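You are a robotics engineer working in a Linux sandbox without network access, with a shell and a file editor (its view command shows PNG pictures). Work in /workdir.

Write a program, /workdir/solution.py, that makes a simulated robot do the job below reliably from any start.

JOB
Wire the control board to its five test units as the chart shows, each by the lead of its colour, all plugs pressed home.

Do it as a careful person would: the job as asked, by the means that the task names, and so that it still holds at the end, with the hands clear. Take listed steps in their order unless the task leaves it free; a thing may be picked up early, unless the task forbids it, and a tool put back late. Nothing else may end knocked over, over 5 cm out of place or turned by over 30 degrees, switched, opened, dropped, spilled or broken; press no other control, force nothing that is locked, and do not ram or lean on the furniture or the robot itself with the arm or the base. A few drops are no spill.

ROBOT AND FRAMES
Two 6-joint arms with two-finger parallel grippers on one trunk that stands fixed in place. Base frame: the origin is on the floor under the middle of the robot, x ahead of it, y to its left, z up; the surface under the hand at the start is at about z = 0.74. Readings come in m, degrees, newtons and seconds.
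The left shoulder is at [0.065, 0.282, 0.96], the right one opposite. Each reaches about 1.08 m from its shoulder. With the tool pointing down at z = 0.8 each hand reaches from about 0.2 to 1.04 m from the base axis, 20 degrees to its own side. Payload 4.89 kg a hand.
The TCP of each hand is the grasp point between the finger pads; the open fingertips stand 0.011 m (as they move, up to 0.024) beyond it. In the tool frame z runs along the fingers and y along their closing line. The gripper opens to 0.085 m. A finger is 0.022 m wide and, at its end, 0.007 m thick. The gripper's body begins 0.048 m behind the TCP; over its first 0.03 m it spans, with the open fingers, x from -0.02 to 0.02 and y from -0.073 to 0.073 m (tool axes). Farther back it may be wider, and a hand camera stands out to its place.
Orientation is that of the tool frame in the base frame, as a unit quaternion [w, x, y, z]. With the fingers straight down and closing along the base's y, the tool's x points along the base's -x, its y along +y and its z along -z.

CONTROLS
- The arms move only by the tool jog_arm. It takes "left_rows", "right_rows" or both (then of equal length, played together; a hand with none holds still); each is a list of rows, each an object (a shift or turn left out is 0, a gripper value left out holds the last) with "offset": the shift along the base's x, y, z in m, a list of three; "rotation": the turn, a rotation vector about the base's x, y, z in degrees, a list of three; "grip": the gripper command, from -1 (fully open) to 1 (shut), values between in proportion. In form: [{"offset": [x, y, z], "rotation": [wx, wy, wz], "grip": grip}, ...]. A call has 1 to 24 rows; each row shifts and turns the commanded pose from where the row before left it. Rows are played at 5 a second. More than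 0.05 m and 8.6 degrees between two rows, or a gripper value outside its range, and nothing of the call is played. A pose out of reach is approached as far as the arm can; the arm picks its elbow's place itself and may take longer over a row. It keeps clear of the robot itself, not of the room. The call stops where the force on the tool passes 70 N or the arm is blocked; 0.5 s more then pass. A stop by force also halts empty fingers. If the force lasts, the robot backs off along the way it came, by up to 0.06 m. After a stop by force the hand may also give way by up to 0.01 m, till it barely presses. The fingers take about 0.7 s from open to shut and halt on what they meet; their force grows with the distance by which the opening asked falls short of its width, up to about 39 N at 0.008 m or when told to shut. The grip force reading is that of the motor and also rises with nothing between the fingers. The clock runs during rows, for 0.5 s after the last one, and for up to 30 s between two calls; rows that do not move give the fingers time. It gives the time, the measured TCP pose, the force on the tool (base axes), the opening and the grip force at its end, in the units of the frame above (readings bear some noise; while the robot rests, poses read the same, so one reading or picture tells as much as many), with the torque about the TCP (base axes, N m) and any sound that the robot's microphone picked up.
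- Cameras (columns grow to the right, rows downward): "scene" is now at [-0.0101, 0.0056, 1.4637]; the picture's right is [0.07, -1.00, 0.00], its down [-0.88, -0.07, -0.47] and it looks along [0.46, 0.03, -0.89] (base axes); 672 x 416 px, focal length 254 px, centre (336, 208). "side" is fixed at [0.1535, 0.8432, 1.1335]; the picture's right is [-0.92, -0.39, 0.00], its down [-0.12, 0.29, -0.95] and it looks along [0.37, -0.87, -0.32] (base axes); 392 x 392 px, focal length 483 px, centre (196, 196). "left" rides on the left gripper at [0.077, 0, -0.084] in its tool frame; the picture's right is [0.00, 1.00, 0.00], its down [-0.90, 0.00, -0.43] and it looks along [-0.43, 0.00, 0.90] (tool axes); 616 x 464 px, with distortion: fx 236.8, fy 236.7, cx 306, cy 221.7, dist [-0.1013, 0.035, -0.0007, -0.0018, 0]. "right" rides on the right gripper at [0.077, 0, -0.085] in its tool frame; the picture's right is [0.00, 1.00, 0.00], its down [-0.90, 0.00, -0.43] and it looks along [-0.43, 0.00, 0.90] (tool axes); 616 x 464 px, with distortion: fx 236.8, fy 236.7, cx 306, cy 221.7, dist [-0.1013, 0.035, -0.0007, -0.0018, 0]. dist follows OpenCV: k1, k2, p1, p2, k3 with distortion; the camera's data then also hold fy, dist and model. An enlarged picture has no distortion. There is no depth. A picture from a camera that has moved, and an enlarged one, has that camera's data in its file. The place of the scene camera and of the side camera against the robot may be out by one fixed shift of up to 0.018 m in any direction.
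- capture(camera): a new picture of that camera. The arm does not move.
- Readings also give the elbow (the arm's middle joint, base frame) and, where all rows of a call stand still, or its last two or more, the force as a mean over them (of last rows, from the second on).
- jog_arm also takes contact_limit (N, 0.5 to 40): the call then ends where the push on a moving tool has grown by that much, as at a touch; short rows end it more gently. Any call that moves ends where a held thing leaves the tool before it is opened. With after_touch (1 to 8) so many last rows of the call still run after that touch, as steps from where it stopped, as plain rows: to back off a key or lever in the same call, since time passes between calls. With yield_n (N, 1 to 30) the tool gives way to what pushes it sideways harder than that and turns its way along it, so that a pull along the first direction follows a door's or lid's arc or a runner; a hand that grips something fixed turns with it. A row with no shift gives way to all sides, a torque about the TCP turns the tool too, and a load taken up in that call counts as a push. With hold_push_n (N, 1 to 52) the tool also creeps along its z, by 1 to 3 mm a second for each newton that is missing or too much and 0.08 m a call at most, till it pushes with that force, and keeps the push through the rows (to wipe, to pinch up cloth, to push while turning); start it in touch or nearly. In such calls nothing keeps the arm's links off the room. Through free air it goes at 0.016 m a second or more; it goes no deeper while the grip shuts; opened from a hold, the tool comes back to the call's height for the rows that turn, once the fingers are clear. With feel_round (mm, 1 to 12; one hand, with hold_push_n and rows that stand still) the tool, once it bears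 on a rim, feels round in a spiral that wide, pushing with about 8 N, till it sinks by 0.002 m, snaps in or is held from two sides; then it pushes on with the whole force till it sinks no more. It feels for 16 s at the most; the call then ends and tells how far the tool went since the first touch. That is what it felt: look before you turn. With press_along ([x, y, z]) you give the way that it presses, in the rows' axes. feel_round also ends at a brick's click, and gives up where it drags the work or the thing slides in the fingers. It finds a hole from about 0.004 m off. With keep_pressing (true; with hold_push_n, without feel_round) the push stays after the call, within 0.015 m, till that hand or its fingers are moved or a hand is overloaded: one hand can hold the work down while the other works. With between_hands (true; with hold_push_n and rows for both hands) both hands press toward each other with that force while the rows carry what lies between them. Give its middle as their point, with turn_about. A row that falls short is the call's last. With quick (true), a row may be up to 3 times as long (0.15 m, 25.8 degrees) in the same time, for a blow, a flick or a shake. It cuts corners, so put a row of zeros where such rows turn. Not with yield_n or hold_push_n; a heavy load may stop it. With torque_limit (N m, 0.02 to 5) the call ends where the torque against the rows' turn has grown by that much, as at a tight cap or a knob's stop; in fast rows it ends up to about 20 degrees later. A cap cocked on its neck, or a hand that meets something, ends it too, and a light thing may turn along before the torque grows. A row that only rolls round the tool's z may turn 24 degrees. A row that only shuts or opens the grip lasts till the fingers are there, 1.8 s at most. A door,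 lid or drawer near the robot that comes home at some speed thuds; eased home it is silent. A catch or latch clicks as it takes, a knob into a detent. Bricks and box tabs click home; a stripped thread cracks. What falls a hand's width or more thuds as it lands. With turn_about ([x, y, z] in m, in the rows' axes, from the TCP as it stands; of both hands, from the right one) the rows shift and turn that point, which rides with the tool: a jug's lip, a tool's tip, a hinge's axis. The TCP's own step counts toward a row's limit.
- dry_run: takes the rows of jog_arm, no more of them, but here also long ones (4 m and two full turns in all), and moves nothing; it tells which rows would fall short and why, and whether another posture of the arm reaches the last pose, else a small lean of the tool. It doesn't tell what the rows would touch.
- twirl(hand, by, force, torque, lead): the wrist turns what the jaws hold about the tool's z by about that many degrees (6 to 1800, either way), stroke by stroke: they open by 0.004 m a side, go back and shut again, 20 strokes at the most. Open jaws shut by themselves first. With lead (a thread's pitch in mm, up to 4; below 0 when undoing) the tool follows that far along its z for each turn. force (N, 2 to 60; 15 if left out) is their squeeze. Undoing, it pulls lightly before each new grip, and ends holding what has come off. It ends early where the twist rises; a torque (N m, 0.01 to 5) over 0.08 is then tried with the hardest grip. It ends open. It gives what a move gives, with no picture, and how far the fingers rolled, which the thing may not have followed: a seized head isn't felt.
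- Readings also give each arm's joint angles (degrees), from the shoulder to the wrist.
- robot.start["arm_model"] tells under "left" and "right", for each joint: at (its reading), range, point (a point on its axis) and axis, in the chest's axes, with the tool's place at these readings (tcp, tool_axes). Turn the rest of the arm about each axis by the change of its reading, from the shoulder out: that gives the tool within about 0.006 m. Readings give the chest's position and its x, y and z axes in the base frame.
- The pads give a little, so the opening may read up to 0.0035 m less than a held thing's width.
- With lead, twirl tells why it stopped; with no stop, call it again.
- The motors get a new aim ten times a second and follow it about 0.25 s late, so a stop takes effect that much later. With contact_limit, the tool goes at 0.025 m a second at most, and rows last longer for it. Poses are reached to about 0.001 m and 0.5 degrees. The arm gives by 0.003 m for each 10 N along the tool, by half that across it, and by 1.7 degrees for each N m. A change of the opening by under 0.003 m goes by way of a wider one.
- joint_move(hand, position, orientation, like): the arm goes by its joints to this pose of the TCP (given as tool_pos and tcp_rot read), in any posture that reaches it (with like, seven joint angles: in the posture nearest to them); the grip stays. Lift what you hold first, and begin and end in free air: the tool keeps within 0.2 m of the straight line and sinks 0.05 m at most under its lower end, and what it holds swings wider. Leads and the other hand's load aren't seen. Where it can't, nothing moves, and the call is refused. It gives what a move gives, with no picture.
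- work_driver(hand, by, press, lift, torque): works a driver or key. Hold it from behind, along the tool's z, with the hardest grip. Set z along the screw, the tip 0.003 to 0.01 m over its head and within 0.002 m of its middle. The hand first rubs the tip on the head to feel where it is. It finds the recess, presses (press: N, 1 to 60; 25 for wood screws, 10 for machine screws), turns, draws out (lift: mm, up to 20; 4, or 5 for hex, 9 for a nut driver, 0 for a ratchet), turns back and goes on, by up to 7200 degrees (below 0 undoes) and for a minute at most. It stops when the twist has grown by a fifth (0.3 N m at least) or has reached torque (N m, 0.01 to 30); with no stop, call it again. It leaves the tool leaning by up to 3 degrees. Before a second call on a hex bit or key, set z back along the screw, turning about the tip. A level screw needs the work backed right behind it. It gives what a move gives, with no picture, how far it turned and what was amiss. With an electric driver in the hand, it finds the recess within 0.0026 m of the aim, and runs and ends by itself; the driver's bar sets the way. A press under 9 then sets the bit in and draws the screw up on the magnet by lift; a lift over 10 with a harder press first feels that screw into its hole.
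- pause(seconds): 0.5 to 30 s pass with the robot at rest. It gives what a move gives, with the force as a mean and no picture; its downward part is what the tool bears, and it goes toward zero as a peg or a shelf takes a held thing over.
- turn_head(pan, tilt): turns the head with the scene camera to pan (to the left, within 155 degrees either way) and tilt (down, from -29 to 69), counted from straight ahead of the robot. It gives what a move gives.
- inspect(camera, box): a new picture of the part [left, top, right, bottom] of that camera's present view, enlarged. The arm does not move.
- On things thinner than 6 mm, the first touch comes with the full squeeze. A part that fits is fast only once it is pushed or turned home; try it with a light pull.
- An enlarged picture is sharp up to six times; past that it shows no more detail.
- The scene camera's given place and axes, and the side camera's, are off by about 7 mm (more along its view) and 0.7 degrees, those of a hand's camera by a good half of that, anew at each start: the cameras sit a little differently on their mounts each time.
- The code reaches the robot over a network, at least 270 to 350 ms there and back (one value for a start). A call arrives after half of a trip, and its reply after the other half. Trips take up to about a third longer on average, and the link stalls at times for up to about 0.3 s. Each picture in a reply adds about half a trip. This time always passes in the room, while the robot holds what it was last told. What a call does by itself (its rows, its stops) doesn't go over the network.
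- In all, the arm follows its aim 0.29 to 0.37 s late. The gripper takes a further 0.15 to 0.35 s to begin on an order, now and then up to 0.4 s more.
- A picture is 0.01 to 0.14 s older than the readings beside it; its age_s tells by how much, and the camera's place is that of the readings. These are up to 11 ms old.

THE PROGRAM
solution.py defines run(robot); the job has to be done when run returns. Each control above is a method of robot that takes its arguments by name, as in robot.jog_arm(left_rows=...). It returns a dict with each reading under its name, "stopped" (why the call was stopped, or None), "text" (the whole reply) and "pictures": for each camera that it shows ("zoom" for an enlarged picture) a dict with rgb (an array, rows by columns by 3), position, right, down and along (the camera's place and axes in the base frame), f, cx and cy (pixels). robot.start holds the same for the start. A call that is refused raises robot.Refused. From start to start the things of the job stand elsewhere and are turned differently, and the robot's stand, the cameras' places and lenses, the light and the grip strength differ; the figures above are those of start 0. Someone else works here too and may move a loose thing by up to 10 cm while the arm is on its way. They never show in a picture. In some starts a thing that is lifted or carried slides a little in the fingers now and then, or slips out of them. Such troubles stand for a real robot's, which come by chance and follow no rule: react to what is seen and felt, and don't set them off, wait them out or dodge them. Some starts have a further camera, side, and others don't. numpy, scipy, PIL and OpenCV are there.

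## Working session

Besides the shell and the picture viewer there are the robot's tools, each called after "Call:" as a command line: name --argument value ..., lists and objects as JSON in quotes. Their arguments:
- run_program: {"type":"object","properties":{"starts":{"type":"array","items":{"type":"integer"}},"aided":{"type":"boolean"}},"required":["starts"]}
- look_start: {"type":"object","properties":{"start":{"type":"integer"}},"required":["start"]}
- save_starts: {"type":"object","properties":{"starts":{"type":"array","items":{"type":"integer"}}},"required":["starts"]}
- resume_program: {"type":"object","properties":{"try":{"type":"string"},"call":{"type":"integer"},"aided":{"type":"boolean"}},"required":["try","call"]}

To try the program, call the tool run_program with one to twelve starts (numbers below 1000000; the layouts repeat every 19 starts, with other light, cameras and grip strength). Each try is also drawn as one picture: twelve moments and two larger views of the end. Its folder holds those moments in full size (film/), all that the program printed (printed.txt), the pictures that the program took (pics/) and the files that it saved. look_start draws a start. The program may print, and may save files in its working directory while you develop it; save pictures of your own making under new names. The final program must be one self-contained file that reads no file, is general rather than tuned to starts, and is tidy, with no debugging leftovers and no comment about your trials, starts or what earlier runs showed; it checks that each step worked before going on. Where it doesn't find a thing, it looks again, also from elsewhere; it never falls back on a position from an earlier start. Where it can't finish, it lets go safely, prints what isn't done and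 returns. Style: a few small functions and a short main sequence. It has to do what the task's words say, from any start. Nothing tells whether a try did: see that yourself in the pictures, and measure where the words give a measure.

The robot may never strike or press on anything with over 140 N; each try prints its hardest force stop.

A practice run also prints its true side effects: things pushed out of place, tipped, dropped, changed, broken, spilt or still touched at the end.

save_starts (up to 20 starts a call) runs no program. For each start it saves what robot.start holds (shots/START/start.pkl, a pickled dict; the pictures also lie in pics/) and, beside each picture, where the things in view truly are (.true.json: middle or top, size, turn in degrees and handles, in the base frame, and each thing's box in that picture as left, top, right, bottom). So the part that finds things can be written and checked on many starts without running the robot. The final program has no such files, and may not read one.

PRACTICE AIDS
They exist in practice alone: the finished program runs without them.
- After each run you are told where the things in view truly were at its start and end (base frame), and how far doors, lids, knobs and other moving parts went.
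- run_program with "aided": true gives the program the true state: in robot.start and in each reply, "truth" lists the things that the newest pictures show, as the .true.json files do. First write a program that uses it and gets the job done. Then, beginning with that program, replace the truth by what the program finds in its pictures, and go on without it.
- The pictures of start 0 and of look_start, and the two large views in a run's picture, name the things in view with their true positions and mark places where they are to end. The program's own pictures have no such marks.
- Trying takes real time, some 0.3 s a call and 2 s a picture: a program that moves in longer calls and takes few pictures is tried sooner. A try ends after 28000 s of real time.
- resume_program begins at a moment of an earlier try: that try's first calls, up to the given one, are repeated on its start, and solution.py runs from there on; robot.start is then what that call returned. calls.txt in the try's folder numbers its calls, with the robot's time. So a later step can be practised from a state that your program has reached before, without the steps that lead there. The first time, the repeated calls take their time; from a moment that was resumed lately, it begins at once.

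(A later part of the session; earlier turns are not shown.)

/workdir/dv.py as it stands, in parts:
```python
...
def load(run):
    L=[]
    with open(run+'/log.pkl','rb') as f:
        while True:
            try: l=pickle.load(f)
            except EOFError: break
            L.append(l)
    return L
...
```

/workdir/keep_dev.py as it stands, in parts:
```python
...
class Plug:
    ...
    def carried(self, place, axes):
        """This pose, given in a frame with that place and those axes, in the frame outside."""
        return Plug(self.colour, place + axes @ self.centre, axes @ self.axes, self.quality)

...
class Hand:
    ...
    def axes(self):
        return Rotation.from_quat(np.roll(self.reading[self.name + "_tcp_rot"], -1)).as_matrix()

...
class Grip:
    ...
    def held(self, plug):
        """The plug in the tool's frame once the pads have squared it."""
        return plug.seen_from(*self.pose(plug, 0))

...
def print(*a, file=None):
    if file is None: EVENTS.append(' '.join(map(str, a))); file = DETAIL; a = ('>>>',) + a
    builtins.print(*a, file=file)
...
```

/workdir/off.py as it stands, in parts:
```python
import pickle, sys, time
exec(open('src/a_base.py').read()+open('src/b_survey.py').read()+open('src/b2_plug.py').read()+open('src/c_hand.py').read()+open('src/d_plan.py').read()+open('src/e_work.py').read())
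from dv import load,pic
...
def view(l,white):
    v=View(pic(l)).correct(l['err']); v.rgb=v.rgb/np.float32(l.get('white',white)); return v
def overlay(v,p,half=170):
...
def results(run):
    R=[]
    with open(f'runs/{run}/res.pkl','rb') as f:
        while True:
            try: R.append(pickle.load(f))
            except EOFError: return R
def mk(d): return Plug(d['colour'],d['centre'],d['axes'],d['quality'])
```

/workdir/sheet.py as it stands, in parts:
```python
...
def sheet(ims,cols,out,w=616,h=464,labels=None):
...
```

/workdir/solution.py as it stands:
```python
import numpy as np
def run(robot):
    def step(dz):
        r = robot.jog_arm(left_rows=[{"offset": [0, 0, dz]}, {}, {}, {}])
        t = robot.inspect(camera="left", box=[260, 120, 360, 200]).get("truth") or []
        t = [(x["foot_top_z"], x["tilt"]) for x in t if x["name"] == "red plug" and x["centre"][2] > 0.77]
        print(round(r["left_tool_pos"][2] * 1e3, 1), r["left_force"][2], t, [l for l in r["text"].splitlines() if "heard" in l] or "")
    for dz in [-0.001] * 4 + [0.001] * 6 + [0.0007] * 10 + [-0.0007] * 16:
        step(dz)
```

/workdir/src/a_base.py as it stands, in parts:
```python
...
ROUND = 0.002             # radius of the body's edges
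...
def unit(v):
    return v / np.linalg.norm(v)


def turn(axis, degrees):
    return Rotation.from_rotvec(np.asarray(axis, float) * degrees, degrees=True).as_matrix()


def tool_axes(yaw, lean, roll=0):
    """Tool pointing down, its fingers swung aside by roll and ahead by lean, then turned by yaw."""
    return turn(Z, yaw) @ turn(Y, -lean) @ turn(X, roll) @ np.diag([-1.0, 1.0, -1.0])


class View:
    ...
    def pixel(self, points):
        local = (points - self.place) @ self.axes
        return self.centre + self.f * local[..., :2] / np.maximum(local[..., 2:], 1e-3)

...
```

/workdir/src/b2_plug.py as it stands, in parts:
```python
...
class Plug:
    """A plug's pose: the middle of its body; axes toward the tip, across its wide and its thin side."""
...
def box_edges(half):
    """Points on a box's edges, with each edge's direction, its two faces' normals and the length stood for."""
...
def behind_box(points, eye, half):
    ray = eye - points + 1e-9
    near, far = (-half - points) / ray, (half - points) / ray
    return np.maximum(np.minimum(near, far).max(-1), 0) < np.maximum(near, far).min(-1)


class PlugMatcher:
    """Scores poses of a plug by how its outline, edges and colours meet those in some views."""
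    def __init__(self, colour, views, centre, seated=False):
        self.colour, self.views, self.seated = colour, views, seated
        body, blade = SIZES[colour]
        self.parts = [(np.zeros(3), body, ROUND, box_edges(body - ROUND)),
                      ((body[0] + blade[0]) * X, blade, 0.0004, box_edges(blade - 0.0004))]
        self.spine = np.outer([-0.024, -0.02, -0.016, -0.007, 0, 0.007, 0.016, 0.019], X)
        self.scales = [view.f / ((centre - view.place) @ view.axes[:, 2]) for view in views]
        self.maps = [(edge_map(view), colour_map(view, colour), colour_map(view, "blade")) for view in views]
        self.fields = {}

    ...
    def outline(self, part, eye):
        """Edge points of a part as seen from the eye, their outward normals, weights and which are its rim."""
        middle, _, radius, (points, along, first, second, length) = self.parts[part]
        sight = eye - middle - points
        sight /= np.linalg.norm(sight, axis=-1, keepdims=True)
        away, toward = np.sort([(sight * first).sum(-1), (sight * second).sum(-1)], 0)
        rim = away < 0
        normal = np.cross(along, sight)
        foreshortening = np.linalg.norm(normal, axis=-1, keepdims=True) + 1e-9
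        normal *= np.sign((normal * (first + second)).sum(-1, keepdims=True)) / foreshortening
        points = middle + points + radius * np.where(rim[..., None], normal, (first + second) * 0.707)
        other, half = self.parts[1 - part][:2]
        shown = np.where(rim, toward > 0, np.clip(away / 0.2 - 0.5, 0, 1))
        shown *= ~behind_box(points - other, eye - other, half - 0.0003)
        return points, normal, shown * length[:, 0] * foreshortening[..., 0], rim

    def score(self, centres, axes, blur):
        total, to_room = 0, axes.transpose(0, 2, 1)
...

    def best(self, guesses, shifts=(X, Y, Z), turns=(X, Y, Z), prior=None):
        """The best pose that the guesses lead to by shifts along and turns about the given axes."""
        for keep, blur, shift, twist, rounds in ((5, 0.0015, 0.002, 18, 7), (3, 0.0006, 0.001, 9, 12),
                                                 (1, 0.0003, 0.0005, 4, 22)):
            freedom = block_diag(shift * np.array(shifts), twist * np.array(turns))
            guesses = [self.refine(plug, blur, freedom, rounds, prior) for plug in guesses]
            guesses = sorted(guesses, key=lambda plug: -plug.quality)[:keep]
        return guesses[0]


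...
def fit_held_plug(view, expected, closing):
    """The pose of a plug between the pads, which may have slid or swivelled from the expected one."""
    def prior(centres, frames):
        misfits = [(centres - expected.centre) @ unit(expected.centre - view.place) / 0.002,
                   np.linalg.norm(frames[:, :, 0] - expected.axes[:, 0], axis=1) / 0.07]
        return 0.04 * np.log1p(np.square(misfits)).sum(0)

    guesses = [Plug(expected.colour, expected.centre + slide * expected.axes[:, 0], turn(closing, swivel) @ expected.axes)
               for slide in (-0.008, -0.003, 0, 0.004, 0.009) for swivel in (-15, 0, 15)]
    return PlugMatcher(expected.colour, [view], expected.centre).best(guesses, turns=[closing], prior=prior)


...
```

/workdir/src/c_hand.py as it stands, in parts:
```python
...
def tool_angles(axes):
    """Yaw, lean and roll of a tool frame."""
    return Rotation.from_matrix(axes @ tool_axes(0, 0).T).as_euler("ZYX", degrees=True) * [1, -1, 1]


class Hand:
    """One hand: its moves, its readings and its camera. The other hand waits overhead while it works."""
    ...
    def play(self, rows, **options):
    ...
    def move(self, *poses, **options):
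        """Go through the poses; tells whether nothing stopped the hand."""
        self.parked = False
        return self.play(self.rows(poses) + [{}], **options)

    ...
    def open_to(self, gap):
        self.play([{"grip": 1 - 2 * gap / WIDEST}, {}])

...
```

Call:
resume_program --try "013_start14" --call 73 --aided true

```text
start 14: the program ran to its end; ended at 215 s after 72 calls; force stops 0; side effects: wr red lead b is still touched; picture: runs/014_start14/film.png
truly, at the start (base frame, m): brown lead middle [0.36, -0.123, 0.743]; brown plug middle [0.323, -0.021, 0.746], turned 7.0 degrees; brown plug middle [0.371, -0.015, 0.746], turned 7.0 degrees; red lead middle [0.227, -0.245, 0.743]; red plug middle [0.226, -0.136, 0.746], turned -13.0 degrees; red plug middle [0.273, -0.147, 0.746], turned -13.0 degrees; yellow lead middle [0.311, 0.221, 0.743]; yellow plug middle [0.31, 0.304, 0.746], turned 21.0 degrees; yellow plug middle [0.355, 0.321, 0.746], turned 21.0 degrees; white lead middle [0.303, 0.06, 0.743]; white plug middle [0.308, 0.168, 0.746], turned -16.0 degrees; white plug middle [0.355, 0.155, 0.746], turned -16.0 degrees; blue lead middle [0.265, -0.021, 0.744]; blue plug middle [0.22, 0.079, 0.746], turned 11.0 degrees; blue plug middle [0.268, 0.087, 0.746], turned 13.0 degrees; wiring chart middle [0.679, 0.152, 0.873], turned -86.0 degrees
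truly, at the end (base frame, m): brown lead middle [0.36, -0.123, 0.743]; brown plug middle [0.323, -0.021, 0.746], turned 7.0 degrees; brown plug middle [0.371, -0.015, 0.746], turned 7.0 degrees; red lead middle [0.403, -0.033, 0.785]; red plug middle [0.282, -0.145, 0.746], turned -49.0 degrees; red plug middle [0.449, 0.02, 0.79], turned 91.0 degrees; yellow lead middle [0.311, 0.221, 0.743]; yellow plug middle [0.31, 0.304, 0.746], turned 21.0 degrees; yellow plug middle [0.355, 0.321, 0.746], turned 21.0 degrees; white lead middle [0.303, 0.06, 0.743]; white plug middle [0.308, 0.168, 0.746], turned -16.0 degrees; white plug middle [0.355, 0.155, 0.746], turned -16.0 degrees; blue lead middle [0.265, -0.021, 0.744]; blue plug middle [0.22, 0.079, 0.746], turned 11.0 degrees; blue plug middle [0.268, 0.087, 0.746], turned 13.0 degrees; wiring chart middle [0.679, 0.152, 0.873], turned -86.0 degrees
804.0 3.7 [([0.767, 0.81], 3)] 
804.0 5.3 [([0.767, 0.81], 3)] 
803.9 7.3 [([0.767, 0.81], 4)] 
803.9 11.0 [([0.767, 0.81], 4)] 
803.9 7.6 [([0.767, 0.81], 3)] 
804.0 5.7 [([0.767, 0.81], 3)] 
804.0 4.3 [([0.767, 0.81], 3)] 
804.0 1.9 [([0.767, 0.81], 3)] 
804.0 -1.6 [([0.767, 0.81], 3)] 
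804.1 -4.4 [([0.767, 0.81], 3)] 
804.1 -6.2 [([0.767, 0.81], 3)] 
804.2 -6.8 [([0.767, 0.81], 3)] 
804.5 -7.0 [([0.768, 0.81], 3)] 
805.4 -8.6 [([0.768, 0.811], 3)] 
805.9 -8.4 [([0.769, 0.811], 3)] 
806.5 -8.9 [([0.77, 0.812], 3)] 
806.8 -8.1 [([0.77, 0.812], 3)] 
807.6 -8.2 [([0.77, 0.813], 3)] 
812.2 0.0 [([0.775, 0.818], 3)] ['heard: pop']
813.0 -0.3 [([0.776, 0.819], 3)] 
812.4 0.9 [([0.775, 0.818], 3)] 
812.4 0.8 [([0.775, 0.818], 3)] 
811.7 1.2 [([0.775, 0.818], 3)] 
811.0 2.9 [([0.774, 0.817], 3)] 
810.2 4.0 [([0.773, 0.816], 3)] 
810.2 4.5 [([0.773, 0.816], 3)] 
810.2 3.9 [([0.773, 0.816], 3)] 
809.9 5.1 [([0.773, 0.816], 4)] 
808.9 6.2 [([0.772, 0.815], 4)] 
808.9 6.3 [([0.772, 0.815], 4)] 
808.3 7.8 [([0.771, 0.814], 4)] 
808.2 8.2 [([0.771, 0.814], 4)] 
807.7 10.3 [([0.771, 0.814], 4)] 
807.4 10.3 [([0.771, 0.814], 4)] 
805.4 9.1 [([0.769, 0.811], 4)] 
805.2 8.3 [([0.768, 0.811], 4)]
```

```bash
cd /workdir && cp keep_dev.py solution.py && cat > t23.py <<'E'
exec(open('off.py').read())
import glob
cases=[]
for run in sorted(glob.glob('runs/013_*')):
    run=run[5:]; L=load('runs/'+run); R=results(run)
    for name,n,a in R:
        if name!='measure_held': continue
        l=L[n-1]; exp,held=mk(a[0]),mk(a[-1])
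        place=np.array(l['r']['left_tool_pos']); axes=Rotation.from_quat(np.roll(l['r']['left_tcp_rot'],-1)).as_matrix()
        e,h=exp.carried(place,axes),held.carried(place,axes)
        T=[t for t in l['truth'] if t['name']==e.colour+' plug']
        if not T: continue
        t=min(T,key=lambda t:np.linalg.norm(t['centre']-e.centre))
        pit=lambda p:np.degrees(np.arcsin(-p.axes[2,0]))
        cases.append(dict(run=run,n=n-1,l=l,exp=exp,held=held,place=place,axes=axes,t=t,gap=l['r']['left_finger_gap']))
        if abs(pit(h)-(90-t['tilt']))>5 or abs(pit(e)-(90-t['tilt']))>8:
            print(run,n-1,e.colour,'pitch exp %.0f fit %.0f true %.0f'%(pit(e),pit(h),90-t['tilt']),'q%.2f'%h.quality,'err exp',(e.centre-t['centre'])@axes*1e3,'fit',(h.centre-t['centre'])@axes*1e3)
print(len(cases)); pickle.dump(cases,open('held13.pkl','wb'))
E
python3 t23.py
```

```text
013_start10 37 brown pitch exp 32 fit 16 true 28 q1.09 err exp [0.1 0.2 0.8] fit [-0.5  0.2  3.1]
013_start10 87 yellow pitch exp 20 fit 19 true 25 q1.12 err exp [ 0.4 -0.5  1.3] fit [ 0.3 -0.5  0.9]
013_start12 26 red pitch exp 36 fit 18 true 38 q0.91 err exp [-1.7  0.1  3.4] fit [-1.4  0.1  3.9]
013_start12 44 brown pitch exp 32 fit 17 true 33 q0.96 err exp [-0.3 -0.1  1.4] fit [ 1.4 -0.1  0.6]
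013_start12 96 yellow pitch exp 26 fit 22 true 27 q1.05 err exp [1.2 0.4 0.1] fit [1.2 0.4 1.1]
013_start13 25 red pitch exp 38 fit 18 true 39 q1.00 err exp [-0.4 -0.4  1.1] fit [ 0.2 -0.4  1.9]
013_start13 31 red pitch exp 37 fit 33 true 39 q0.84 err exp [0.5 0.1 0.9] fit [-0.7  0.1  2.5]
013_start13 43 brown pitch exp 32 fit 16 true 31 q1.03 err exp [ 0.4 -0.2 -0.3] fit [-0.6 -0.2  3. ]
013_start13 62 brown pitch exp 38 fit 17 true 37 q0.96 err exp [ 0.3 -0.3 -0. ] fit [ 0.6 -0.3  1. ]
013_start13 111 blue pitch exp 26 fit 18 true 26 q1.13 err exp [-1.  -0.2  1.2] fit [-1.1 -0.2  1.9]
013_start13 112 blue pitch exp 18 fit 18 true 25 q1.26 err exp [-0.4  0.8  1.5] fit [-0.8  0.8  2.1]
013_start13 113 blue pitch exp 18 fit 17 true 25 q1.16 err exp [-0.4 -0.3  2.1] fit [-0.3 -0.3  1.3]
013_start13 127 blue pitch exp 38 fit 4 true 4 q0.78 err exp [ 2.8 -0.5 -3.9] fit [ 1.5 -0.5 -0.5]
013_start8 79 blue pitch exp 26 fit 17 true 26 q0.90 err exp [0.7 0.2 0.9] fit [0.9 0.2 1. ]
013_start9 65 white pitch exp 20 fit 17 true 23 q0.93 err exp [-0.9  0.1  2.2] fit [-1.   0.1  2.6]
013_start9 89 yellow pitch exp 29 fit 54 true 52 q0.74 err exp [ 6.6  0.  -1.4] fit [ 3.1  0.  -3.5]
89
```

```bash
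cd /workdir && cat > t24.py <<'E'
exec(open('off.py').read())
C=pickle.load(open('held13.pkl','rb'))
sel=[c for c in C if (c['run'][9:],c['n']) in (('10',37),('12',26),('13',25),('13',62),('13',111),('13',127))]
ims=[];lab=[]
for c in sel:
    v=view(c['l'],1); e,h=c['exp'].carried(c['place'],c['axes']),c['held'].carried(c['place'],c['axes'])
    cc=v.pixel(h.centre); im=np.clip(v.rgb*170,0,255).astype(np.uint8)
    ims.append(cv2.getRectSubPix(im,(400,400),(float(cc[0]),float(cc[1])))); lab.append(c['run'][4:]+' %d'%c['n'])
for c in sel:
    v=view(c['l'],1); h=c['held'].carried(c['place'],c['axes']); ims.append(overlay(v,h,200)); lab.append('fit')
sheet(ims,6,'v/s.png',w=320,h=320,labels=lab)
E
python3 t24.py
```

```text
(no output)
```

View /workdir/v/s.png

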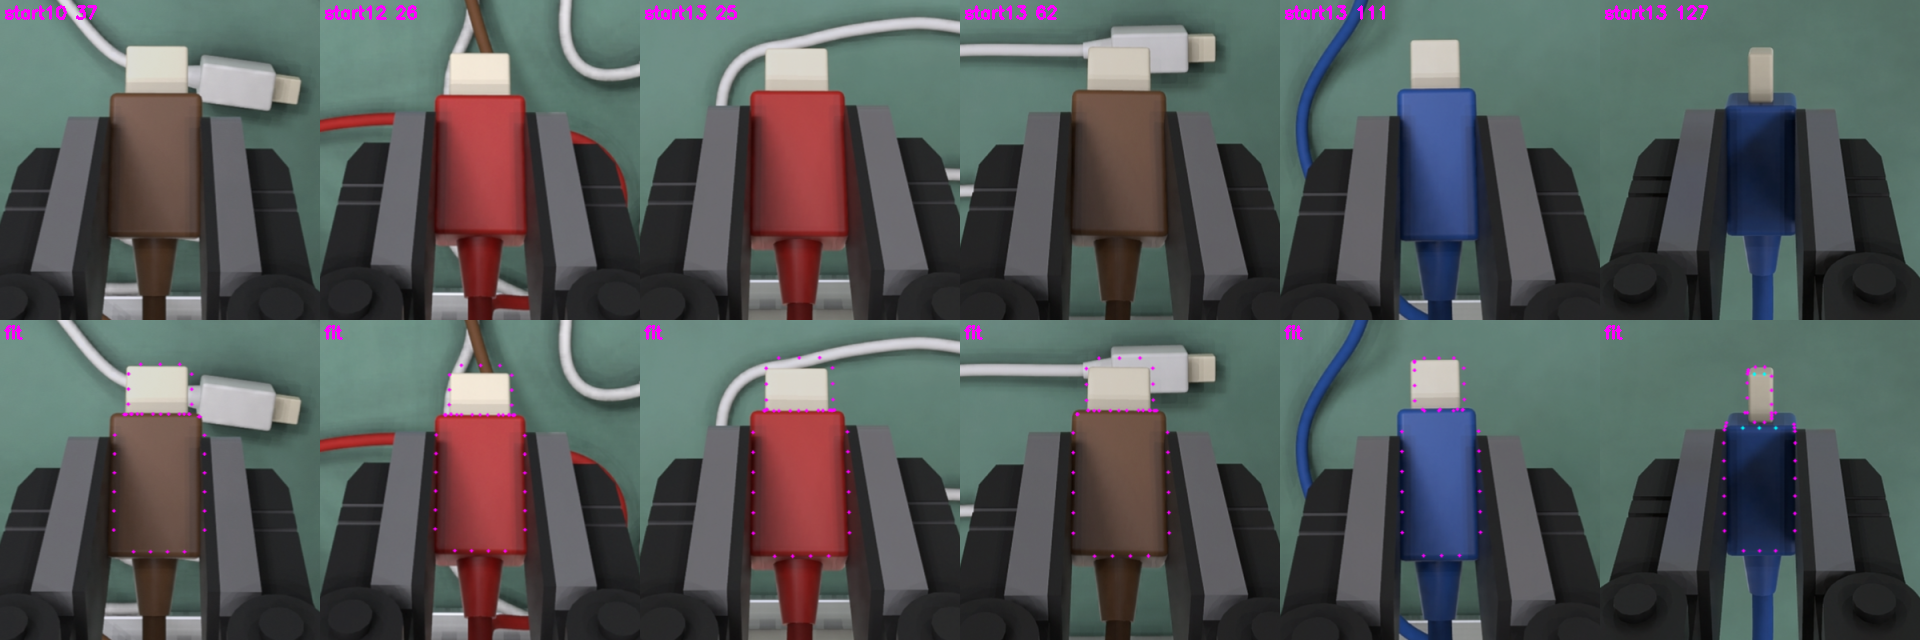

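```bash
cd /workdir && cp -r src src_v3 && python3 - <<'E'
import re
p='src/b2_plug.py'; s=open(p).read()
s=s.replace('''        self.parts = [(np.zeros(3), body, ROUND, box_edges(body - ROUND)),
                      ((body[0] + blade[0]) * X, blade, 0.0004, box_edges(blade - 0.0004))]
''','''        edges = box_edges(blade - 0.0004)
        without_root = edges[:, edges[2, :, 0] + edges[3, :, 0] >= 0]
        self.parts = [(np.zeros(3), body, ROUND, box_edges(body - ROUND)),
                      ((body[0] + blade[0]) * X, blade, 0.0004, without_root)]
''')
open(p,'w').write(s)
E
cat > t25.py <<'E'
import os; os.environ['OMP_NUM_THREADS']='1'; os.environ['OPENBLAS_NUM_THREADS']='1'
exec(open('off.py').read())
from multiprocessing import Pool
cv2.setNumThreads(1)
C=pickle.load(open('held13.pkl','rb'))
pit=lambda p:np.degrees(np.arcsin(-p.axes[2,0]))
def one(c):
    v=view(c['l'],1); e,h=c['exp'].carried(c['place'],c['axes']),c['held'].carried(c['place'],c['axes'])
    f=fit_held_plug(v,e,c['axes'][:,1]); t=c['t']; tp=90-t['tilt']
    def tiperr(p):
        d=p.axes[:,0]*[1,1,0]; d=unit(d)*np.cos(np.radians(tp))-Z*np.sin(np.radians(tp))
        tip=np.array(t['centre'])+0.0205*d; return (p.tip-tip)@np.cross(c['axes'][:,1],d)*1e3,(p.tip-tip)@d*1e3
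    return [pit(e)-tp,pit(h)-tp,pit(f)-tp,tiperr(e)[0],tiperr(h)[0],tiperr(f)[0],tiperr(e)[1],tiperr(h)[1],tiperr(f)[1],h.quality,f.quality]
if __name__=='__main__':
    R=np.array(Pool().map(one,C)); np.set_printoptions(precision=2)
    print('pitch e/old/new | across e/old/new | along e/old/new | q'); print('mean',R.mean(0)); print('median',np.median(R,0)); print('std',R.std(0)); print('maxabs',np.abs(R).max(0)); print('minq',R[:,-2:].min(0))
    for c,r in zip(C,R):
        if abs(r[2])>5 or abs(r[5])>3: print(c['run'],c['n'],c['exp'].colour,r)
E
nproc; time python3 t25.py
```

```text
2
pitch e/old/new | across e/old/new | along e/old/new | q
mean [-0.27 -2.57 -0.81 -0.2   0.31 -0.18  0.6   0.72  0.65  0.98  0.96]
median [-0.06 -0.98 -0.94 -0.47  0.26 -0.1   0.65  0.71  0.65  0.99  0.98]
std [5.1  4.56 4.03 2.08 1.89 1.82 0.72 0.71 0.8  0.13 0.13]
maxabs [33.89 21.15 33.72 14.71  7.02 10.71  2.83  2.3   2.79  1.29  1.29]
minq [0.5 0.5]
013_start13 31 red [-1.53 -5.79 -5.71  0.4   0.04 -0.08  0.97  1.48  1.52  0.84  0.84]
013_start13 113 blue [-6.83 -8.25 -5.09  0.6   1.76  0.47  0.93  0.45  0.3   1.16  1.01]
013_start13 127 blue [ 33.89  -0.21  33.72  -6.82   1.06 -10.71  -2.1    1.25  -2.79   0.78   0.65]
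013_start13 129 blue [-6.29 -4.46 -6.61  3.29  1.3   1.62  2.83  0.84  0.61  0.91  0.86]
013_start14 25 red [ 1.05 -1.05 -1.04 -1.27 -3.5  -3.58 -0.82  1.53  1.54  1.05  1.05]
013_start14 48 brown [ 0.14 -1.74 -1.65  1.2  -3.04 -3.06 -0.01  1.8   1.8   0.71  0.71]
013_start9 71 white [-0.06 -2.91 -2.88 -1.27 -3.23 -3.19  0.9   2.3   2.28  0.82  0.82]
013_start9 89 yellow [-23.24   1.69   1.74  14.71   3.6    3.67  -0.31  -2.07  -2.13   0.74   0.74]
real	0m28.190s
user	0m50.197s
sys	0m1.685s
```

```bash
cd /workdir && cp src_v3/b2_plug.py src/b2_plug.py && python3 - <<'E'
p='src/b2_plug.py'; s=open(p).read()
s=s.replace('''        shown *= ~behind_box(points - other, eye - other, half - 0.0003)
''','''        shown *= ~behind_box(points - other, eye - other, half - 0.0003)
        if part:  # the blade's root counts only where it stands clear of the body's front edge
            shown *= np.where((first + second)[:, 0] < 0, np.clip(sight[..., 0] / 0.12 - 0.7, 0, 1), 1)
''')
s=s.replace('''        return 0.04 * np.log1p(np.square(misfits)).sum(0)''','''        return np.array(PW[:2]) @ np.log1p(np.square(misfits))''').replace("view.place) / 0.002,","view.place) / PW[2],")
open(p,'w').write(s)
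E
sed -i "s#glob.glob('runs/013_\*')#glob.glob('runs/01[123]_*')#" t23.py; python3 t23.py | tail -1
python3 - <<'E'
s=open('t25.py').read()
s=s.replace("C=pickle.load","PW=eval(sys.argv[1])\nC=pickle.load").replace("print('maxabs'","print('mabs',np.abs(R).mean(0)); print('n>3',(np.abs(R)>3).sum(0)); print('maxabs'").replace("abs(r[2])>5 or abs(r[5])>3","abs(r[2])>7 or abs(r[5])>4").replace("print('mean',R.mean(0)); ","").replace("print('std',R.std(0)); ","")
open('t25.py','w').write(s)
E
python3 t25.py "(0.04,0.04,0.002)"; python3 t25.py "(0.08,0.04,0.0015)"
```

```text
pitch e/old/new | across e/old/new | along e/old/new | q
median [-0.06 -0.98 -0.94 -0.47  0.26 -0.07  0.65  0.71  0.65  0.99  0.99]
mabs [2.39 2.84 1.88 1.2  1.38 1.25 0.75 0.84 0.84 0.98 0.97]
n>3 [20 19 11  4  8  5  0  0  0  0  0]
maxabs [33.89 21.15 33.9  14.71  7.02 10.81  2.83  2.3   2.84  1.29  1.29]
minq [0.5 0.5]
013_start13 127 blue [ 33.89  -0.21  33.9   -6.82   1.06 -10.81  -2.1    1.25  -2.84   0.78   0.65]
pitch e/old/new | across e/old/new | along e/old/new | q
median [-0.06 -0.98 -0.98 -0.47  0.26 -0.14  0.65  0.71  0.65  0.99  0.98]
mabs [2.39 2.84 1.98 1.2  1.38 1.   0.75 0.84 0.79 0.98 0.96]
n>3 [20 19 12  4  8  2  0  0  1  0  0]
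maxabs [33.89 21.15 27.59 14.71  7.02  9.59  2.83  2.3   5.63  1.29  1.29]
minq [0.5  0.49]
013_start13 127 blue [33.89 -0.21 27.59 -6.82  1.06 -5.22 -2.1   1.25 -0.54  0.78  0.62]
013_start9 89 yellow [-23.24   1.69 -20.47  14.71   3.6    9.59  -0.31  -2.07  -5.63   0.74   0.64]Traceback (most recent call last):
  File "/workdir/t23.py", line 5, in <module>
    run=run[5:]; L=load('runs/'+run); R=results(run)
                   ~~~~^^^^^^^^^^^^^
  File "/workdir/dv.py", line 5, in load
    with open(run+'/log.pkl','rb') as f:
         ~~~~^^^^^^^^^^^^^^^^^^^^^
FileNotFoundError: [Errno 2] No such file or directory: 'runs/011_start0/log.pkl'
```

```bash
cd /workdir && python3 - <<'E'
p='src/b2_plug.py'; s=open(p).read()
s=s.replace("return np.array(PW[:2]) @ np.log1p(np.square(misfits))","return np.array(PW[:2]) @ (1 - 1 / (1 + np.square(misfits)))").replace("axis=1) / 0.07]","axis=1) / PW[3]]")
s=s.replace("for slide in (-0.008, -0.003, 0, 0.004, 0.009) for swivel in (-15, 0, 15)]","for slide in (-0.008, -0.003, 0, 0.004, 0.009) for swivel in (-32, -16, 0, 16, 32)]")
open(p,'w').write(s)
E
sed -i "s#glob.glob('runs/01\[123\]_\*')#glob.glob('runs/01[23]_*')#" t23.py; python3 t23.py | tail -1
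python3 t25.py "(0.12,0.08,0.002,0.1)"; python3 t25.py "(0.08,0.06,0.0015,0.08)"
```

```text
162
pitch e/old/new | across e/old/new | along e/old/new | q
median [-0.06 -0.91 -0.96 -0.41  0.26  0.01  0.64  0.81  0.83  0.98  0.91]
mabs [2.48 2.58 3.24 1.29 1.35 1.5  0.81 0.86 0.99 0.95 0.85]
n>3 [34 31 23 11 17 16  3  1  3  0  0]
maxabs [35.56 21.15 73.09 19.56  7.02 24.66  3.76  3.46  9.59  1.29  1.29]
minq [0.26 0.18]
012_start10 252 red [19.73  6.77 15.42 -4.68 -2.24 -3.15  1.   -0.07 -1.64  0.85  0.53]
012_start13 36 white [ 22.22   9.52 -73.09  -6.45   0.64 -24.66  -0.74   0.82  -9.59   0.36   0.18]
012_start13 72 blue [-35.56   1.1    1.05  19.56   3.57   4.3   -1.65  -1.03  -1.57   0.82   0.69]
012_start8 28 white [ 5.18 -2.09 34.2  -0.   -2.5  -9.54  0.59  1.38 -2.77  0.81  0.34]
012_start8 44 white [ -1.93  -2.58  39.35   0.32   0.85 -13.22   0.76  -0.09  -3.43   0.92   0.25]
013_start13 25 red [ -1.06 -21.15 -33.96  -0.6    6.38  10.57   0.66   0.28  -0.91   1.     0.78]
013_start13 62 brown [  1.07 -20.31 -32.06  -0.08   7.02  11.72   0.17  -0.14  -1.67   0.96   0.68]
013_start13 63 brown [ -3.7   -1.83 -39.35   1.2    1.74  13.55  -0.31  -0.46  -2.52   1.15   0.8 ]
013_start13 69 brown [  1.05   0.55 -34.82   0.27   0.92  12.83   0.18  -0.09  -1.45   0.94   0.68]
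pitch e/old/new | across e/old/new | along e/old/new | q
median [-0.06 -0.91 -0.99 -0.41  0.26 -0.02  0.64  0.81  0.82  0.98  0.92]
mabs [2.48 2.58 3.87 1.29 1.35 1.85 0.81 0.86 1.07 0.95 0.85]
n>3 [34 31 28 11 17 20  3  1  5  0  0]
maxabs [35.56 21.15 73.35 19.56  7.02 24.68  3.76  3.46  9.7   1.29  1.29]
minq [0.26 0.16]
012_start10 252 red [19.73  6.77  6.95 -4.68 -2.24 -4.75  1.   -0.07 -0.82  0.85  0.57]
012_start11 37 white [ -1.2   -1.54  34.14   0.11   0.73 -11.1   -0.24   0.01  -1.69   0.28   0.21]
012_start12 31 white [ 0.64  0.72 -8.34  0.02  0.85  3.74 -1.    0.76  1.05  0.26  0.32]
012_start13 36 white [ 22.22   9.52 -73.35  -6.45   0.64 -24.68  -0.74   0.82  -9.7    0.36   0.2 ]
012_start13 72 blue [-35.56   1.1    1.06  19.56   3.57   4.32  -1.65  -1.03  -1.58   0.82   0.71]
012_start8 28 white [  5.18  -2.09  46.87  -0.    -2.5  -12.9    0.59   1.38  -4.24   0.81   0.35]
012_start8 44 white [ -1.93  -2.58  39.4    0.32   0.85 -13.25   0.76  -0.09  -3.43   0.92   0.27]
012_start9 31 white [-2.95 -2.53 51.08 -0.2  -0.36 21.    1.11  1.2  -9.15  0.29  0.16]
012_start9 83 brown [ -1.86  -3.5  -10.18   1.9   -1.77   4.54   1.22   2.81   1.19   0.69   0.35]
013_start13 25 red [ -1.06 -21.15 -33.97  -0.6    6.38  10.62   0.66   0.28  -0.92   1.     0.8 ]
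013_start13 62 brown [  1.07 -20.31 -32.22  -0.08   7.02  11.74   0.17  -0.14  -1.67   0.96   0.69]
013_start13 63 brown [ -3.7   -1.83 -39.4    1.2    1.74  13.62  -0.31  -0.46  -2.55   1.15   0.81]
013_start13 69 brown [  1.05   0.55 -34.74   0.27   0.92  12.79   0.18  -0.09  -1.44   0.94   0.7 ]
013_start13 127 blue [33.89 -0.21 -0.71 -6.82  1.06  4.02 -2.1   1.25  1.76  0.78  0.86]
```

```bash
cd /workdir && python3 - <<'E'
p='src/b2_plug.py'; s=open(p).read()
s=s.replace('''    def best(self, guesses, shifts=(X, Y, Z), turns=(X, Y, Z), prior=None):
        """The best pose that the guesses lead to by shifts along and turns about the given axes."""
        for keep, blur, shift, twist, rounds in ((5, 0.0015, 0.002, 18, 7), (3, 0.0006, 0.001, 9, 12),
                                                 (1, 0.0003, 0.0005, 4, 22)):
''','''    def best(self, guesses, shifts=(X, Y, Z), turns=(X, Y, Z), prior=None, near=False):
        """The best pose that the guesses lead to by shifts along and turns about the given axes."""
        stages = (5, 0.0015, 0.002, 18, 7), (3, 0.0006, 0.001, 9, 12), (1, 0.0003, 0.0005, 4, 22)
        for keep, blur, shift, twist, rounds in stages[near:]:
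''')
s=s.replace('''    guesses = [Plug(expected.colour, expected.centre + slide * expected.axes[:, 0], turn(closing, swivel) @ expected.axes)
               for slide in (-0.008, -0.003, 0, 0.004, 0.009) for swivel in (-32, -16, 0, 16, 32)]
    return PlugMatcher(expected.colour, [view], expected.centre).best(guesses, turns=[closing], prior=prior)
''','''    def slipped(slide, swivel):
        centre = expected.centre + slide * expected.axes[:, 0]
        return Plug(expected.colour, centre, turn(closing, swivel) @ expected.axes)

    matcher = PlugMatcher(expected.colour, [view], expected.centre)
    much = [slipped(*slip) for slip in product((-0.008, -0.002, 0.003, 0.009), (-30, -10, 10, 30))]
    little = [slipped(slide, 0) for slide in (-0.006, -0.003, 0, 0.003, 0.006)]
    fits = [matcher.best(guesses, turns=[closing], prior=prior, near=guesses is little) for guesses in (much, little)]
    return max(fits, key=lambda fit: fit.quality)
''')
open(p,'w').write(s)
E
python3 t25.py "(0.12,0.12,0.002,0.12)"; python3 t25.py "(0.08,0.08,0.0015,0.1)"
```

```text
pitch e/old/new | across e/old/new | along e/old/new | q
median [-0.06 -0.91 -0.85 -0.41  0.26 -0.02  0.64  0.81  0.85  0.98  0.91]
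mabs [2.48 2.58 1.59 1.29 1.35 0.98 0.81 0.86 0.84 0.95 0.86]
n>3 [34 31 12 11 17 10  3  1  0  0  0]
maxabs [35.56 21.15 21.58 19.56  7.02  5.54  3.76  3.46  2.3   1.29  1.29]
minq [0.26 0.09]
012_start10 252 red [19.73  6.77 21.58 -4.68 -2.24 -5.49  1.   -0.07 -1.14  0.85  0.56]
012_start13 36 white [22.22  9.52 20.6  -6.45  0.64 -5.54 -0.74  0.82 -1.82  0.36  0.09]
012_start13 72 blue [-35.56   1.1    1.08  19.56   3.57   4.35  -1.65  -1.03  -1.61   0.82   0.65]
pitch e/old/new | across e/old/new | along e/old/new | q
median [-0.06 -0.91 -0.92 -0.41  0.26 -0.06  0.64  0.81  0.84  0.98  0.92]
mabs [2.48 2.58 2.23 1.29 1.35 1.21 0.81 0.86 0.99 0.95 0.86]
n>3 [34 31 21 11 17 13  3  1  1  0  0]
maxabs [35.56 21.15 74.61 19.56  7.02 19.88  3.76  3.46 18.21  1.29  1.29]
minq [0.26 0.12]
012_start10 252 red [19.73  6.77 15.51 -4.68 -2.24 -3.27  1.   -0.07 -1.65  0.85  0.53]
012_start13 36 white [ 22.22   9.52  74.61  -6.45   0.64  19.88  -0.74   0.82 -18.21   0.36   0.12]
012_start13 72 blue [-35.56   1.1    1.15  19.56   3.57   4.37  -1.65  -1.03  -1.63   0.82   0.69]
012_start8 28 white [ 5.18 -2.09 34.25 -0.   -2.5  -9.55  0.59  1.38 -2.77  0.81  0.34]
013_start13 25 red [ -1.06 -21.15 -13.46  -0.6    6.38   3.72   0.66   0.28   0.52   1.     0.82]
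```

```bash
cd /workdir && python3 - <<'E'
p='src/b2_plug.py'; s=open(p).read()
s=s.replace("return np.array(PW[:2]) @ (1 - 1 / (1 + np.square(misfits)))","return 0.12 * (1 - 1 / (1 + np.square(misfits))).sum(0)").replace("axis=1) / PW[3]]","axis=1) / 0.12]").replace("/ PW[2],","/ 0.002,")
open(p,'w').write(s)
E
for r in 12 13 9; do grep -B3 "= press_home False" runs/013_start$r/detail.txt | grep -E "feel_round|contact_limit" | sed -e "s/{'hold_push.*}//" -e 's/stopped in row 5 (.* hand)//g' -e 's/the commanded pose.*measured one//' | cut -c1-250 | head -12; echo; done; cat plan.py
```

```text
  #73 t=131.2 L 2 {'contact_limit': 7} [0.4291, 0.0204, 0.818] [ 0. 39. -0.] F [-0.3, 0.6, 0.5] gap 0.016 
  #74 t=135.9 L 5  [0.4309, 0.0204, 0.8073] [ 1. 41. -0.] F [0.7, 0.7, 1.0] gap 0.016 : it sank and bears again, or is held from two sides; 
  #208 t=379.7 L 2 {'contact_limit': 7} [0.4277, 0.0847, 0.8172] [ 0. 35. -0.] F [-0.4, 1.5, 3.1] gap 0.016 
  #209 t=393.1 L 5  [0.4248, 0.0844, 0.8046] [ 2. 40. -2.] F [0.4, -0.1, 0.8] gap 0.016 : it sank and bears again, or is held from two sides; 
  #217 t=409.5 L 2 {'contact_limit': 7} [0.4255, 0.0843, 0.8167] [ 0. 35. -0.] F [-1.2, 3.1, 6.1] gap 0.016 
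  #218 t=426.6 L 5  [0.426, 0.087, 0.815] [ 1. 35. -1.] F [-2.6, 4.4, 9.1] gap 0.016  the left tool went since the first touch: [0.0003, 0.0029, -0.002]
  #362 t=717.6 L 2 {'contact_limit': 7} [0.4319, 0.0516, 0.8167] [ 0. 38.  0.] F [-0.1, 1.3, 0.7] gap 0.0129 
  #363 t=724.0 L 5  [0.4296, 0.0526, 0.8052] [ 0. 43. -1.] F [-0.7, -0.6, 1.7] gap 0.0129 : it sank and bears again, or is held from two sides; 
  #371 t=740.3 L 2 {'contact_limit': 7} [0.4282, 0.0519, 0.8173] [-0. 39.  0.] F [-0.6, 0.8, 0.2] gap 0.0129 
  #372 t=747.9 L 5  [0.4305, 0.0522, 0.806] [ 0. 41. -0.] F [-0.2, 1.0, 2.1] gap 0.0129 : it sank and bears again, or is held from two sides; 
  #380 t=764.1 L 2 {'contact_limit': 7} [0.4345, 0.0524, 0.817] [-0. 39.  0.] F [0.1, -0.5, 0.7] gap 0.0129 
  #381 t=770.4 L 5  [0.4308, 0.0524, 0.8061] [ 0. 41. -1.] F [0.8, 0.3, -0.1] gap 0.0129 : it sank and bears again, or is held from two sides; 

  #426 t=818.9 L 2 {'contact_limit': 7} [0.4322, 0.052, 0.8159] [-0. 38.  0.] F [-0.9, 0.4, 1.0] gap 0.0128 
  #427 t=823.3 L 5  [0.4308, 0.0522, 0.805] [ 0. 40. -1.] F [1.1, -0.3, 1.4] gap 0.0128 : it sank and bears again, or is held from two sides; 
  #436 t=841.0 L 2 {'contact_limit': 7} [0.4286, 0.0517, 0.8151] [ 0. 38. -0.] F [0.6, 0.2, 0.2] gap 0.0128 
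  #437 t=848.8 L 5  [0.4301, 0.0525, 0.8045] [ 1. 40. -1.] F [0.1, 0.4, 0.6] gap 0.0128 : it sank and bears again, or is held from two sides; 
  #528 t=1029.8 L 2 {'contact_limit': 7} [0.427, -0.0117, 0.8128] [ 1. 57. -0.] F [0.0, -1.1, 3.5] gap 0.0129 
  #529 t=1035.2 L 5  [0.4255, -0.0122, 0.8046] [-0. 59.  0.] F [1.0, -0.7, 1.3] gap 0.0129 : it sank and bears again, or is held from two sides; 
  #537 t=1052.6 L 2 {'contact_limit': 7} [0.4234, -0.0113, 0.8129] [-0. 57.  0.] F [0.0, -0.2, 0.1] gap 0.0129 
  #538 t=1059.6 L 5  [0.4259, -0.0118, 0.8027] [ 1. 58. -1.] F [0.5, -0.2, 1.8] gap 0.0129 : it sank and bears again, or is held from two sides; 
  #610 t=1195.4 R 2 {'contact_limit': 7} [0.4511, -0.2672, 0.8058] [90. 71. -0.] F [-0.8, 0.2, 0.2] gap 0.013 
  #611 t=1205.6 R 5  [0.45, -0.2671, 0.7948] [93. 69. -2.] F [0.0, 0.1, 1.8] gap 0.0132 : it sank and bears again, or is held from two sides; 
  #619 t=1223.7 R 2 {'contact_limit': 7} [0.4506, -0.2708, 0.8049] [90. 71. -0.] F [0.5, -0.2, 0.7] gap 0.0123 
  #620 t=1230.5 R 5  [0.4509, -0.2689, 0.795] [90. 70.  1.] F [-0.1, 3.3, 0.6] gap 0.0123 : the force on the tool passed its limit at 70 N (the readings are from after the stop); 

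  #135 t=247.1 L 2 {'contact_limit': 7} [0.4315, 0.0841, 0.8172] [ 0. 37.  0.] F [-0.1, -0.3, -0.4] gap 0.0164 
  #136 t=264.6 L 5  [0.4295, 0.0847, 0.8105] [-2. 39. -0.] F [-0.9, 0.6, 6.8] gap 0.016  the left tool went since the first touch: [-0.002, 0.0013, -0.0057]
  #144 t=280.3 L 2 {'contact_limit': 7} [0.4291, 0.084, 0.8175] [-0. 35.  0.] F [0.3, 1.3, 4.2] gap 0.016 
  #145 t=290.6 L 5  [0.4305, 0.0845, 0.807] [-0. 36. -1.] F [-1.5, 0.1, 0.0] gap 0.016 : it sank and bears again, or is held from two sides; 
  #371 t=729.0 R 2 {'contact_limit': 7} [0.4273, -0.1207, 0.8148] [ 0. 46. -0.] F [0.7, 0.0, 0.3] gap 0.0133 
  #372 t=746.7 R 5  [0.4315, -0.1244, 0.8068] [ 1. 47.  1.] F [-1.5, 3.9, 7.5] gap 0.0128  the right tool went since the first touch: [0.0046, -0.0036, -0.0054]

from off import *
# plan views (robot at the bottom) from the overview pairs: python3 plan.py RUN first count
run=sys.argv[1]; L=load('runs/'+run); wiring,W=pickle.load(open(f'runs/{run}/wiring.pkl','rb')); B=Bench(wiring)
ims=[];lab=[];i=0;last=-9
a=int(sys.argv[2]); cnt=int(sys.argv[3]); seen=None
while i<len(L)-1 and len(ims)<cnt:
    if L[i]['tag'].startswith('plug_spots') and L[i+1]['tag'].startswith('plug_spots'):
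        P=L[i]['r']['left_tool_pos']
        if L[i]['n']>=a and abs(P[1]-B.middle)<0.03 and P[0]<B.row:
            g=plan_grid(np.array([B.row-0.1,B.middle,0.75]),0.2,0.42,0.0013); im=np.zeros(g.shape,np.float32)
            for j in (i,i+1):
                v=view(L[j],W); m=v.sees(g)&((g[...,1]-P[1])*(1 if j>i else -1)>-0.001); im[m]=v.sample(g)[m]
            ims.append(np.uint8(np.clip(im*190,0,255))); lab.append(f"#{L[i]['n']} {L[i]['tag'][11:]}")
        i+=2
    else: i+=1
sheet(ims,3,'v/s.png',w=647,h=309,labels=lab)
```

```bash
cd /workdir && cat src/a_base.py src/b_survey.py src/b2_plug.py src/c_hand.py > solution.py && cat >> solution.py <<'E'
def run(robot):
    hand = Hand.__new__(Hand); hand.robot, hand.name, hand.reading, hand.parked = robot, "left", robot.start, False
    class O:
        def park(s): pass
    hand.other = O()
    def show(tag):
        r = hand.reading
        t = robot.inspect(camera="left", box=[260, 120, 360, 200]).get("truth") or []
        t = [(x["centre"], x["foot_top_z"], x["tilt"]) for x in t if x["name"] == "red plug" and x["centre"][2] > 0.77]
        print(tag, r["time_s"], r["left_tool_pos"], tool_angles(hand.axes).round(1), r["left_force"], t, r["stopped"], [l for l in r["text"].splitlines() if "heard" in l or "push" in l] or "")
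    show("start")
    axes = tool_axes(0, 39); tip = np.array([-0.0049, 0, 0.0268]) + 0.016 * np.array([np.cos(np.radians(51)), 0, np.sin(np.radians(51))])
    hand.move((hand.place + (hand.axes - axes) @ tip, axes)); show("straight")
    hand.play([{}] * 6, hold_push_n=26, press_along=[0, 0, -1]); show("push")
    hand.play([{}] * 3); show("rest")
    hand.open_to(hand.gap + 0.009); show("open")
    hand.move((hand.place - 0.03 * hand.axes[:, 2], hand.axes)); show("back")
E
```

```text
(no output)
```

Call:
resume_program --try "013_start10" --call 69 --aided true

```text
start 10: the program ran to its end; ended at 151 s after 11 calls; force stops 0; side effects: none; picture: runs/015_start10/film.png
truly, at the start (base frame, m): brown lead middle [0.42, -0.083, 0.743]; brown plug middle [0.375, 0.016, 0.746], turned 11.0 degrees; brown plug middle [0.422, 0.026, 0.747], turned 11.0 degrees; red lead middle [0.287, -0.175, 0.743]; red plug middle [0.292, -0.066, 0.746], turned -16.0 degrees; red plug middle [0.338, -0.079, 0.746], turned -16.0 degrees; yellow lead middle [0.355, 0.242, 0.743]; yellow plug middle [0.387, 0.345, 0.746], turned -30.0 degrees; yellow plug middle [0.428, 0.321, 0.746], turned -30.0 degrees; white lead middle [0.4, 0.083, 0.743]; white plug middle [0.381, 0.157, 0.746], turned -8.0 degrees; white plug middle [0.429, 0.15, 0.746], turned -8.0 degrees; blue lead middle [0.269, 0.059, 0.743]; blue plug middle [0.287, 0.166, 0.746], turned -23.0 degrees; blue plug middle [0.332, 0.147, 0.746], turned -23.0 degrees; thumb bolt middle [0.525, 0.48, 0.763], turned -90.0 degrees
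truly, at the end (base frame, m): brown lead middle [0.42, -0.083, 0.743]; brown plug middle [0.375, 0.016, 0.746], turned 11.0 degrees; brown plug middle [0.422, 0.026, 0.747], turned 11.0 degrees; red lead middle [0.501, -0.006, 0.778]; red plug middle [0.365, -0.047, 0.748], turned 98.0 degrees; red plug middle [0.499, 0.07, 0.788], turned 90.0 degrees; yellow lead middle [0.355, 0.242, 0.743]; yellow plug middle [0.387, 0.345, 0.746], turned -30.0 degrees; yellow plug middle [0.428, 0.321, 0.746], turned -30.0 degrees; white lead middle [0.4, 0.083, 0.743]; white plug middle [0.381, 0.157, 0.746], turned -8.0 degrees; white plug middle [0.429, 0.15, 0.746], turned -8.0 degrees; blue lead middle [0.269, 0.059, 0.743]; blue plug middle [0.287, 0.166, 0.746], turned -23.0 degrees; blue plug middle [0.332, 0.147, 0.746], turned -23.0 degrees; wiring chart middle [0.743, 0.188, 0.873], turned -89.0 degrees
start 138.3 [0.4763, 0.0696, 0.8025] [-0.4 45.6  1.1] [0.2, -0.5, 1.9] [([0.496, 0.07, 0.789], [0.767, 0.811], 12)] stopped in row 5 (left hand): it sank and bears again, or is held from two sides; the commanded pose is now the measured one ['heard: snap']
straight 140.3 [0.4799, 0.0697, 0.8049] [-0.  39.2  0.4] [1.4, 0.2, 1.0] [([0.498, 0.07, 0.789], [0.768, 0.811], 6)] None 
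push 143.0 [0.4798, 0.07, 0.8032] [ 0.2 40.2 -0.2] [-4.0, 4.0, 25.9] [([0.498, 0.07, 0.788], [0.767, 0.81], 6)] None 
rest 145.2 [0.4798, 0.07, 0.8032] [ 0.2 40.2 -0.2] [-2.3, 3.8, 22.6] [([0.498, 0.07, 0.788], [0.767, 0.81], 6)] None 
open 148.4 [0.4798, 0.07, 0.8033] [ 0.2 40.1 -0.2] [-0.2, -0.4, 0.2] [([0.499, 0.07, 0.788], [0.767, 0.81], 4)] None 
back 150.3 [0.4607, 0.0692, 0.8158] [ 0.2 39.2 -0.2] [0.6, 0.0, -0.4] [([0.499, 0.07, 0.788], [0.767, 0.81], 4)] None
```

Call:
resume_program --try "013_start12" --call 74 --aided true

```text
start 12: the program ran to its end; ended at 148 s after 11 calls; force stops 0; side effects: none; picture: runs/016_start12/film.png
truly, at the start (base frame, m): brown lead middle [0.313, -0.11, 0.747]; brown plug middle [0.309, -0.003, 0.747], turned -10.0 degrees; brown plug middle [0.356, -0.011, 0.747], turned -10.0 degrees; red lead middle [0.304, -0.254, 0.743]; red plug middle [0.294, -0.145, 0.746], turned -8.0 degrees; red plug middle [0.342, -0.152, 0.746], turned -8.0 degrees; yellow lead middle [0.321, 0.229, 0.743]; yellow plug middle [0.313, 0.337, 0.746], turned -8.0 degrees; yellow plug middle [0.36, 0.33, 0.746], turned -9.0 degrees; white lead middle [0.352, 0.042, 0.744]; white plug middle [0.322, 0.092, 0.746], turned 19.0 degrees; white plug middle [0.368, 0.108, 0.746], turned 19.0 degrees; blue lead middle [0.229, -0.107, 0.743]; blue plug middle [0.225, 0.002, 0.746], turned -11.0 degrees; blue plug middle [0.272, -0.007, 0.746], turned -11.0 degrees; wiring chart middle [0.723, -0.007, 0.873], turned -91.0 degrees
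truly, at the end (base frame, m): brown lead middle [0.377, -0.012, 0.771]; brown plug middle [0.303, -0.087, 0.749], turned 114.0 degrees; brown plug middle [0.255, 0.01, 0.749], turned 89.0 degrees; red lead middle [0.422, -0.001, 0.787]; red plug middle [0.451, 0.022, 0.79], turned 91.0 degrees; red plug middle [0.369, -0.116, 0.748], turned -179.0 degrees; yellow lead middle [0.321, 0.229, 0.743]; yellow plug middle [0.313, 0.337, 0.746], turned -8.0 degrees; yellow plug middle [0.36, 0.33, 0.746], turned -9.0 degrees; white lead middle [0.351, 0.042, 0.744]; white plug middle [0.322, 0.092, 0.746], turned 19.0 degrees; white plug middle [0.368, 0.108, 0.746], turned 19.0 degrees; blue lead middle [0.229, -0.107, 0.743]; blue plug middle [0.222, 0.002, 0.746], turned -9.0 degrees; blue plug middle [0.273, -0.007, 0.746], turned -13.0 degrees; wiring chart middle [0.723, -0.007, 0.873], turned -91.0 degrees
start 135.9 [0.4306, 0.0205, 0.8072] [ 0.5 41.1 -0.4] [-0.2, 0.2, 2.0] [([0.449, 0.02, 0.791], [0.77, 0.813], 3)] stopped in row 5 (left hand): it sank and bears again, or is held from two sides; the commanded pose is now the measured one 
straight 137.7 [0.432, 0.0201, 0.808] [ 0.2 38.9  0. ] [-1.3, -0.5, 4.0] [([0.45, 0.02, 0.791], [0.77, 0.812], 1)] None 
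push 140.4 [0.4317, 0.0203, 0.8051] [ 0.2 40.1 -0.3] [-0.9, 3.6, 24.5] [([0.449, 0.02, 0.789], [0.767, 0.81], 2)] None ['heard: snap']
rest 142.4 [0.4318, 0.0203, 0.8051] [ 0.2 40.1 -0.3] [-1.1, 3.0, 24.9] [([0.449, 0.02, 0.789], [0.767, 0.81], 2)] None 
open 145.8 [0.4314, 0.0206, 0.806] [ 0.4 40.  -0.5] [-0.3, -0.5, 0.2] [([0.451, 0.022, 0.79], [0.768, 0.812], 5)] None 
back 147.6 [0.4125, 0.0215, 0.8168] [-0.  39.   0.1] [0.1, 0.0, -0.2] [([0.451, 0.022, 0.79], [0.768, 0.812], 5)] None
```

```bash
cd /workdir && python3 - <<'E'
s=open('solution.py').read()
s=s.replace('''hand.play([{}] * 3); show("rest")''','''hand.play([{}] * 4, hold_push_n=2, press_along=[0, 0, -1]); show("ease")''')
s+='''    hand.move((hand.place - 0.1 * hand.axes[:, 2], hand.axes))
    hand.move((np.array([0.33, 0.02, 0.85]), tool_axes(0, 5))); show("far")
'''
open('solution.py','w').write(s)
E
```

```text
(no output)
```

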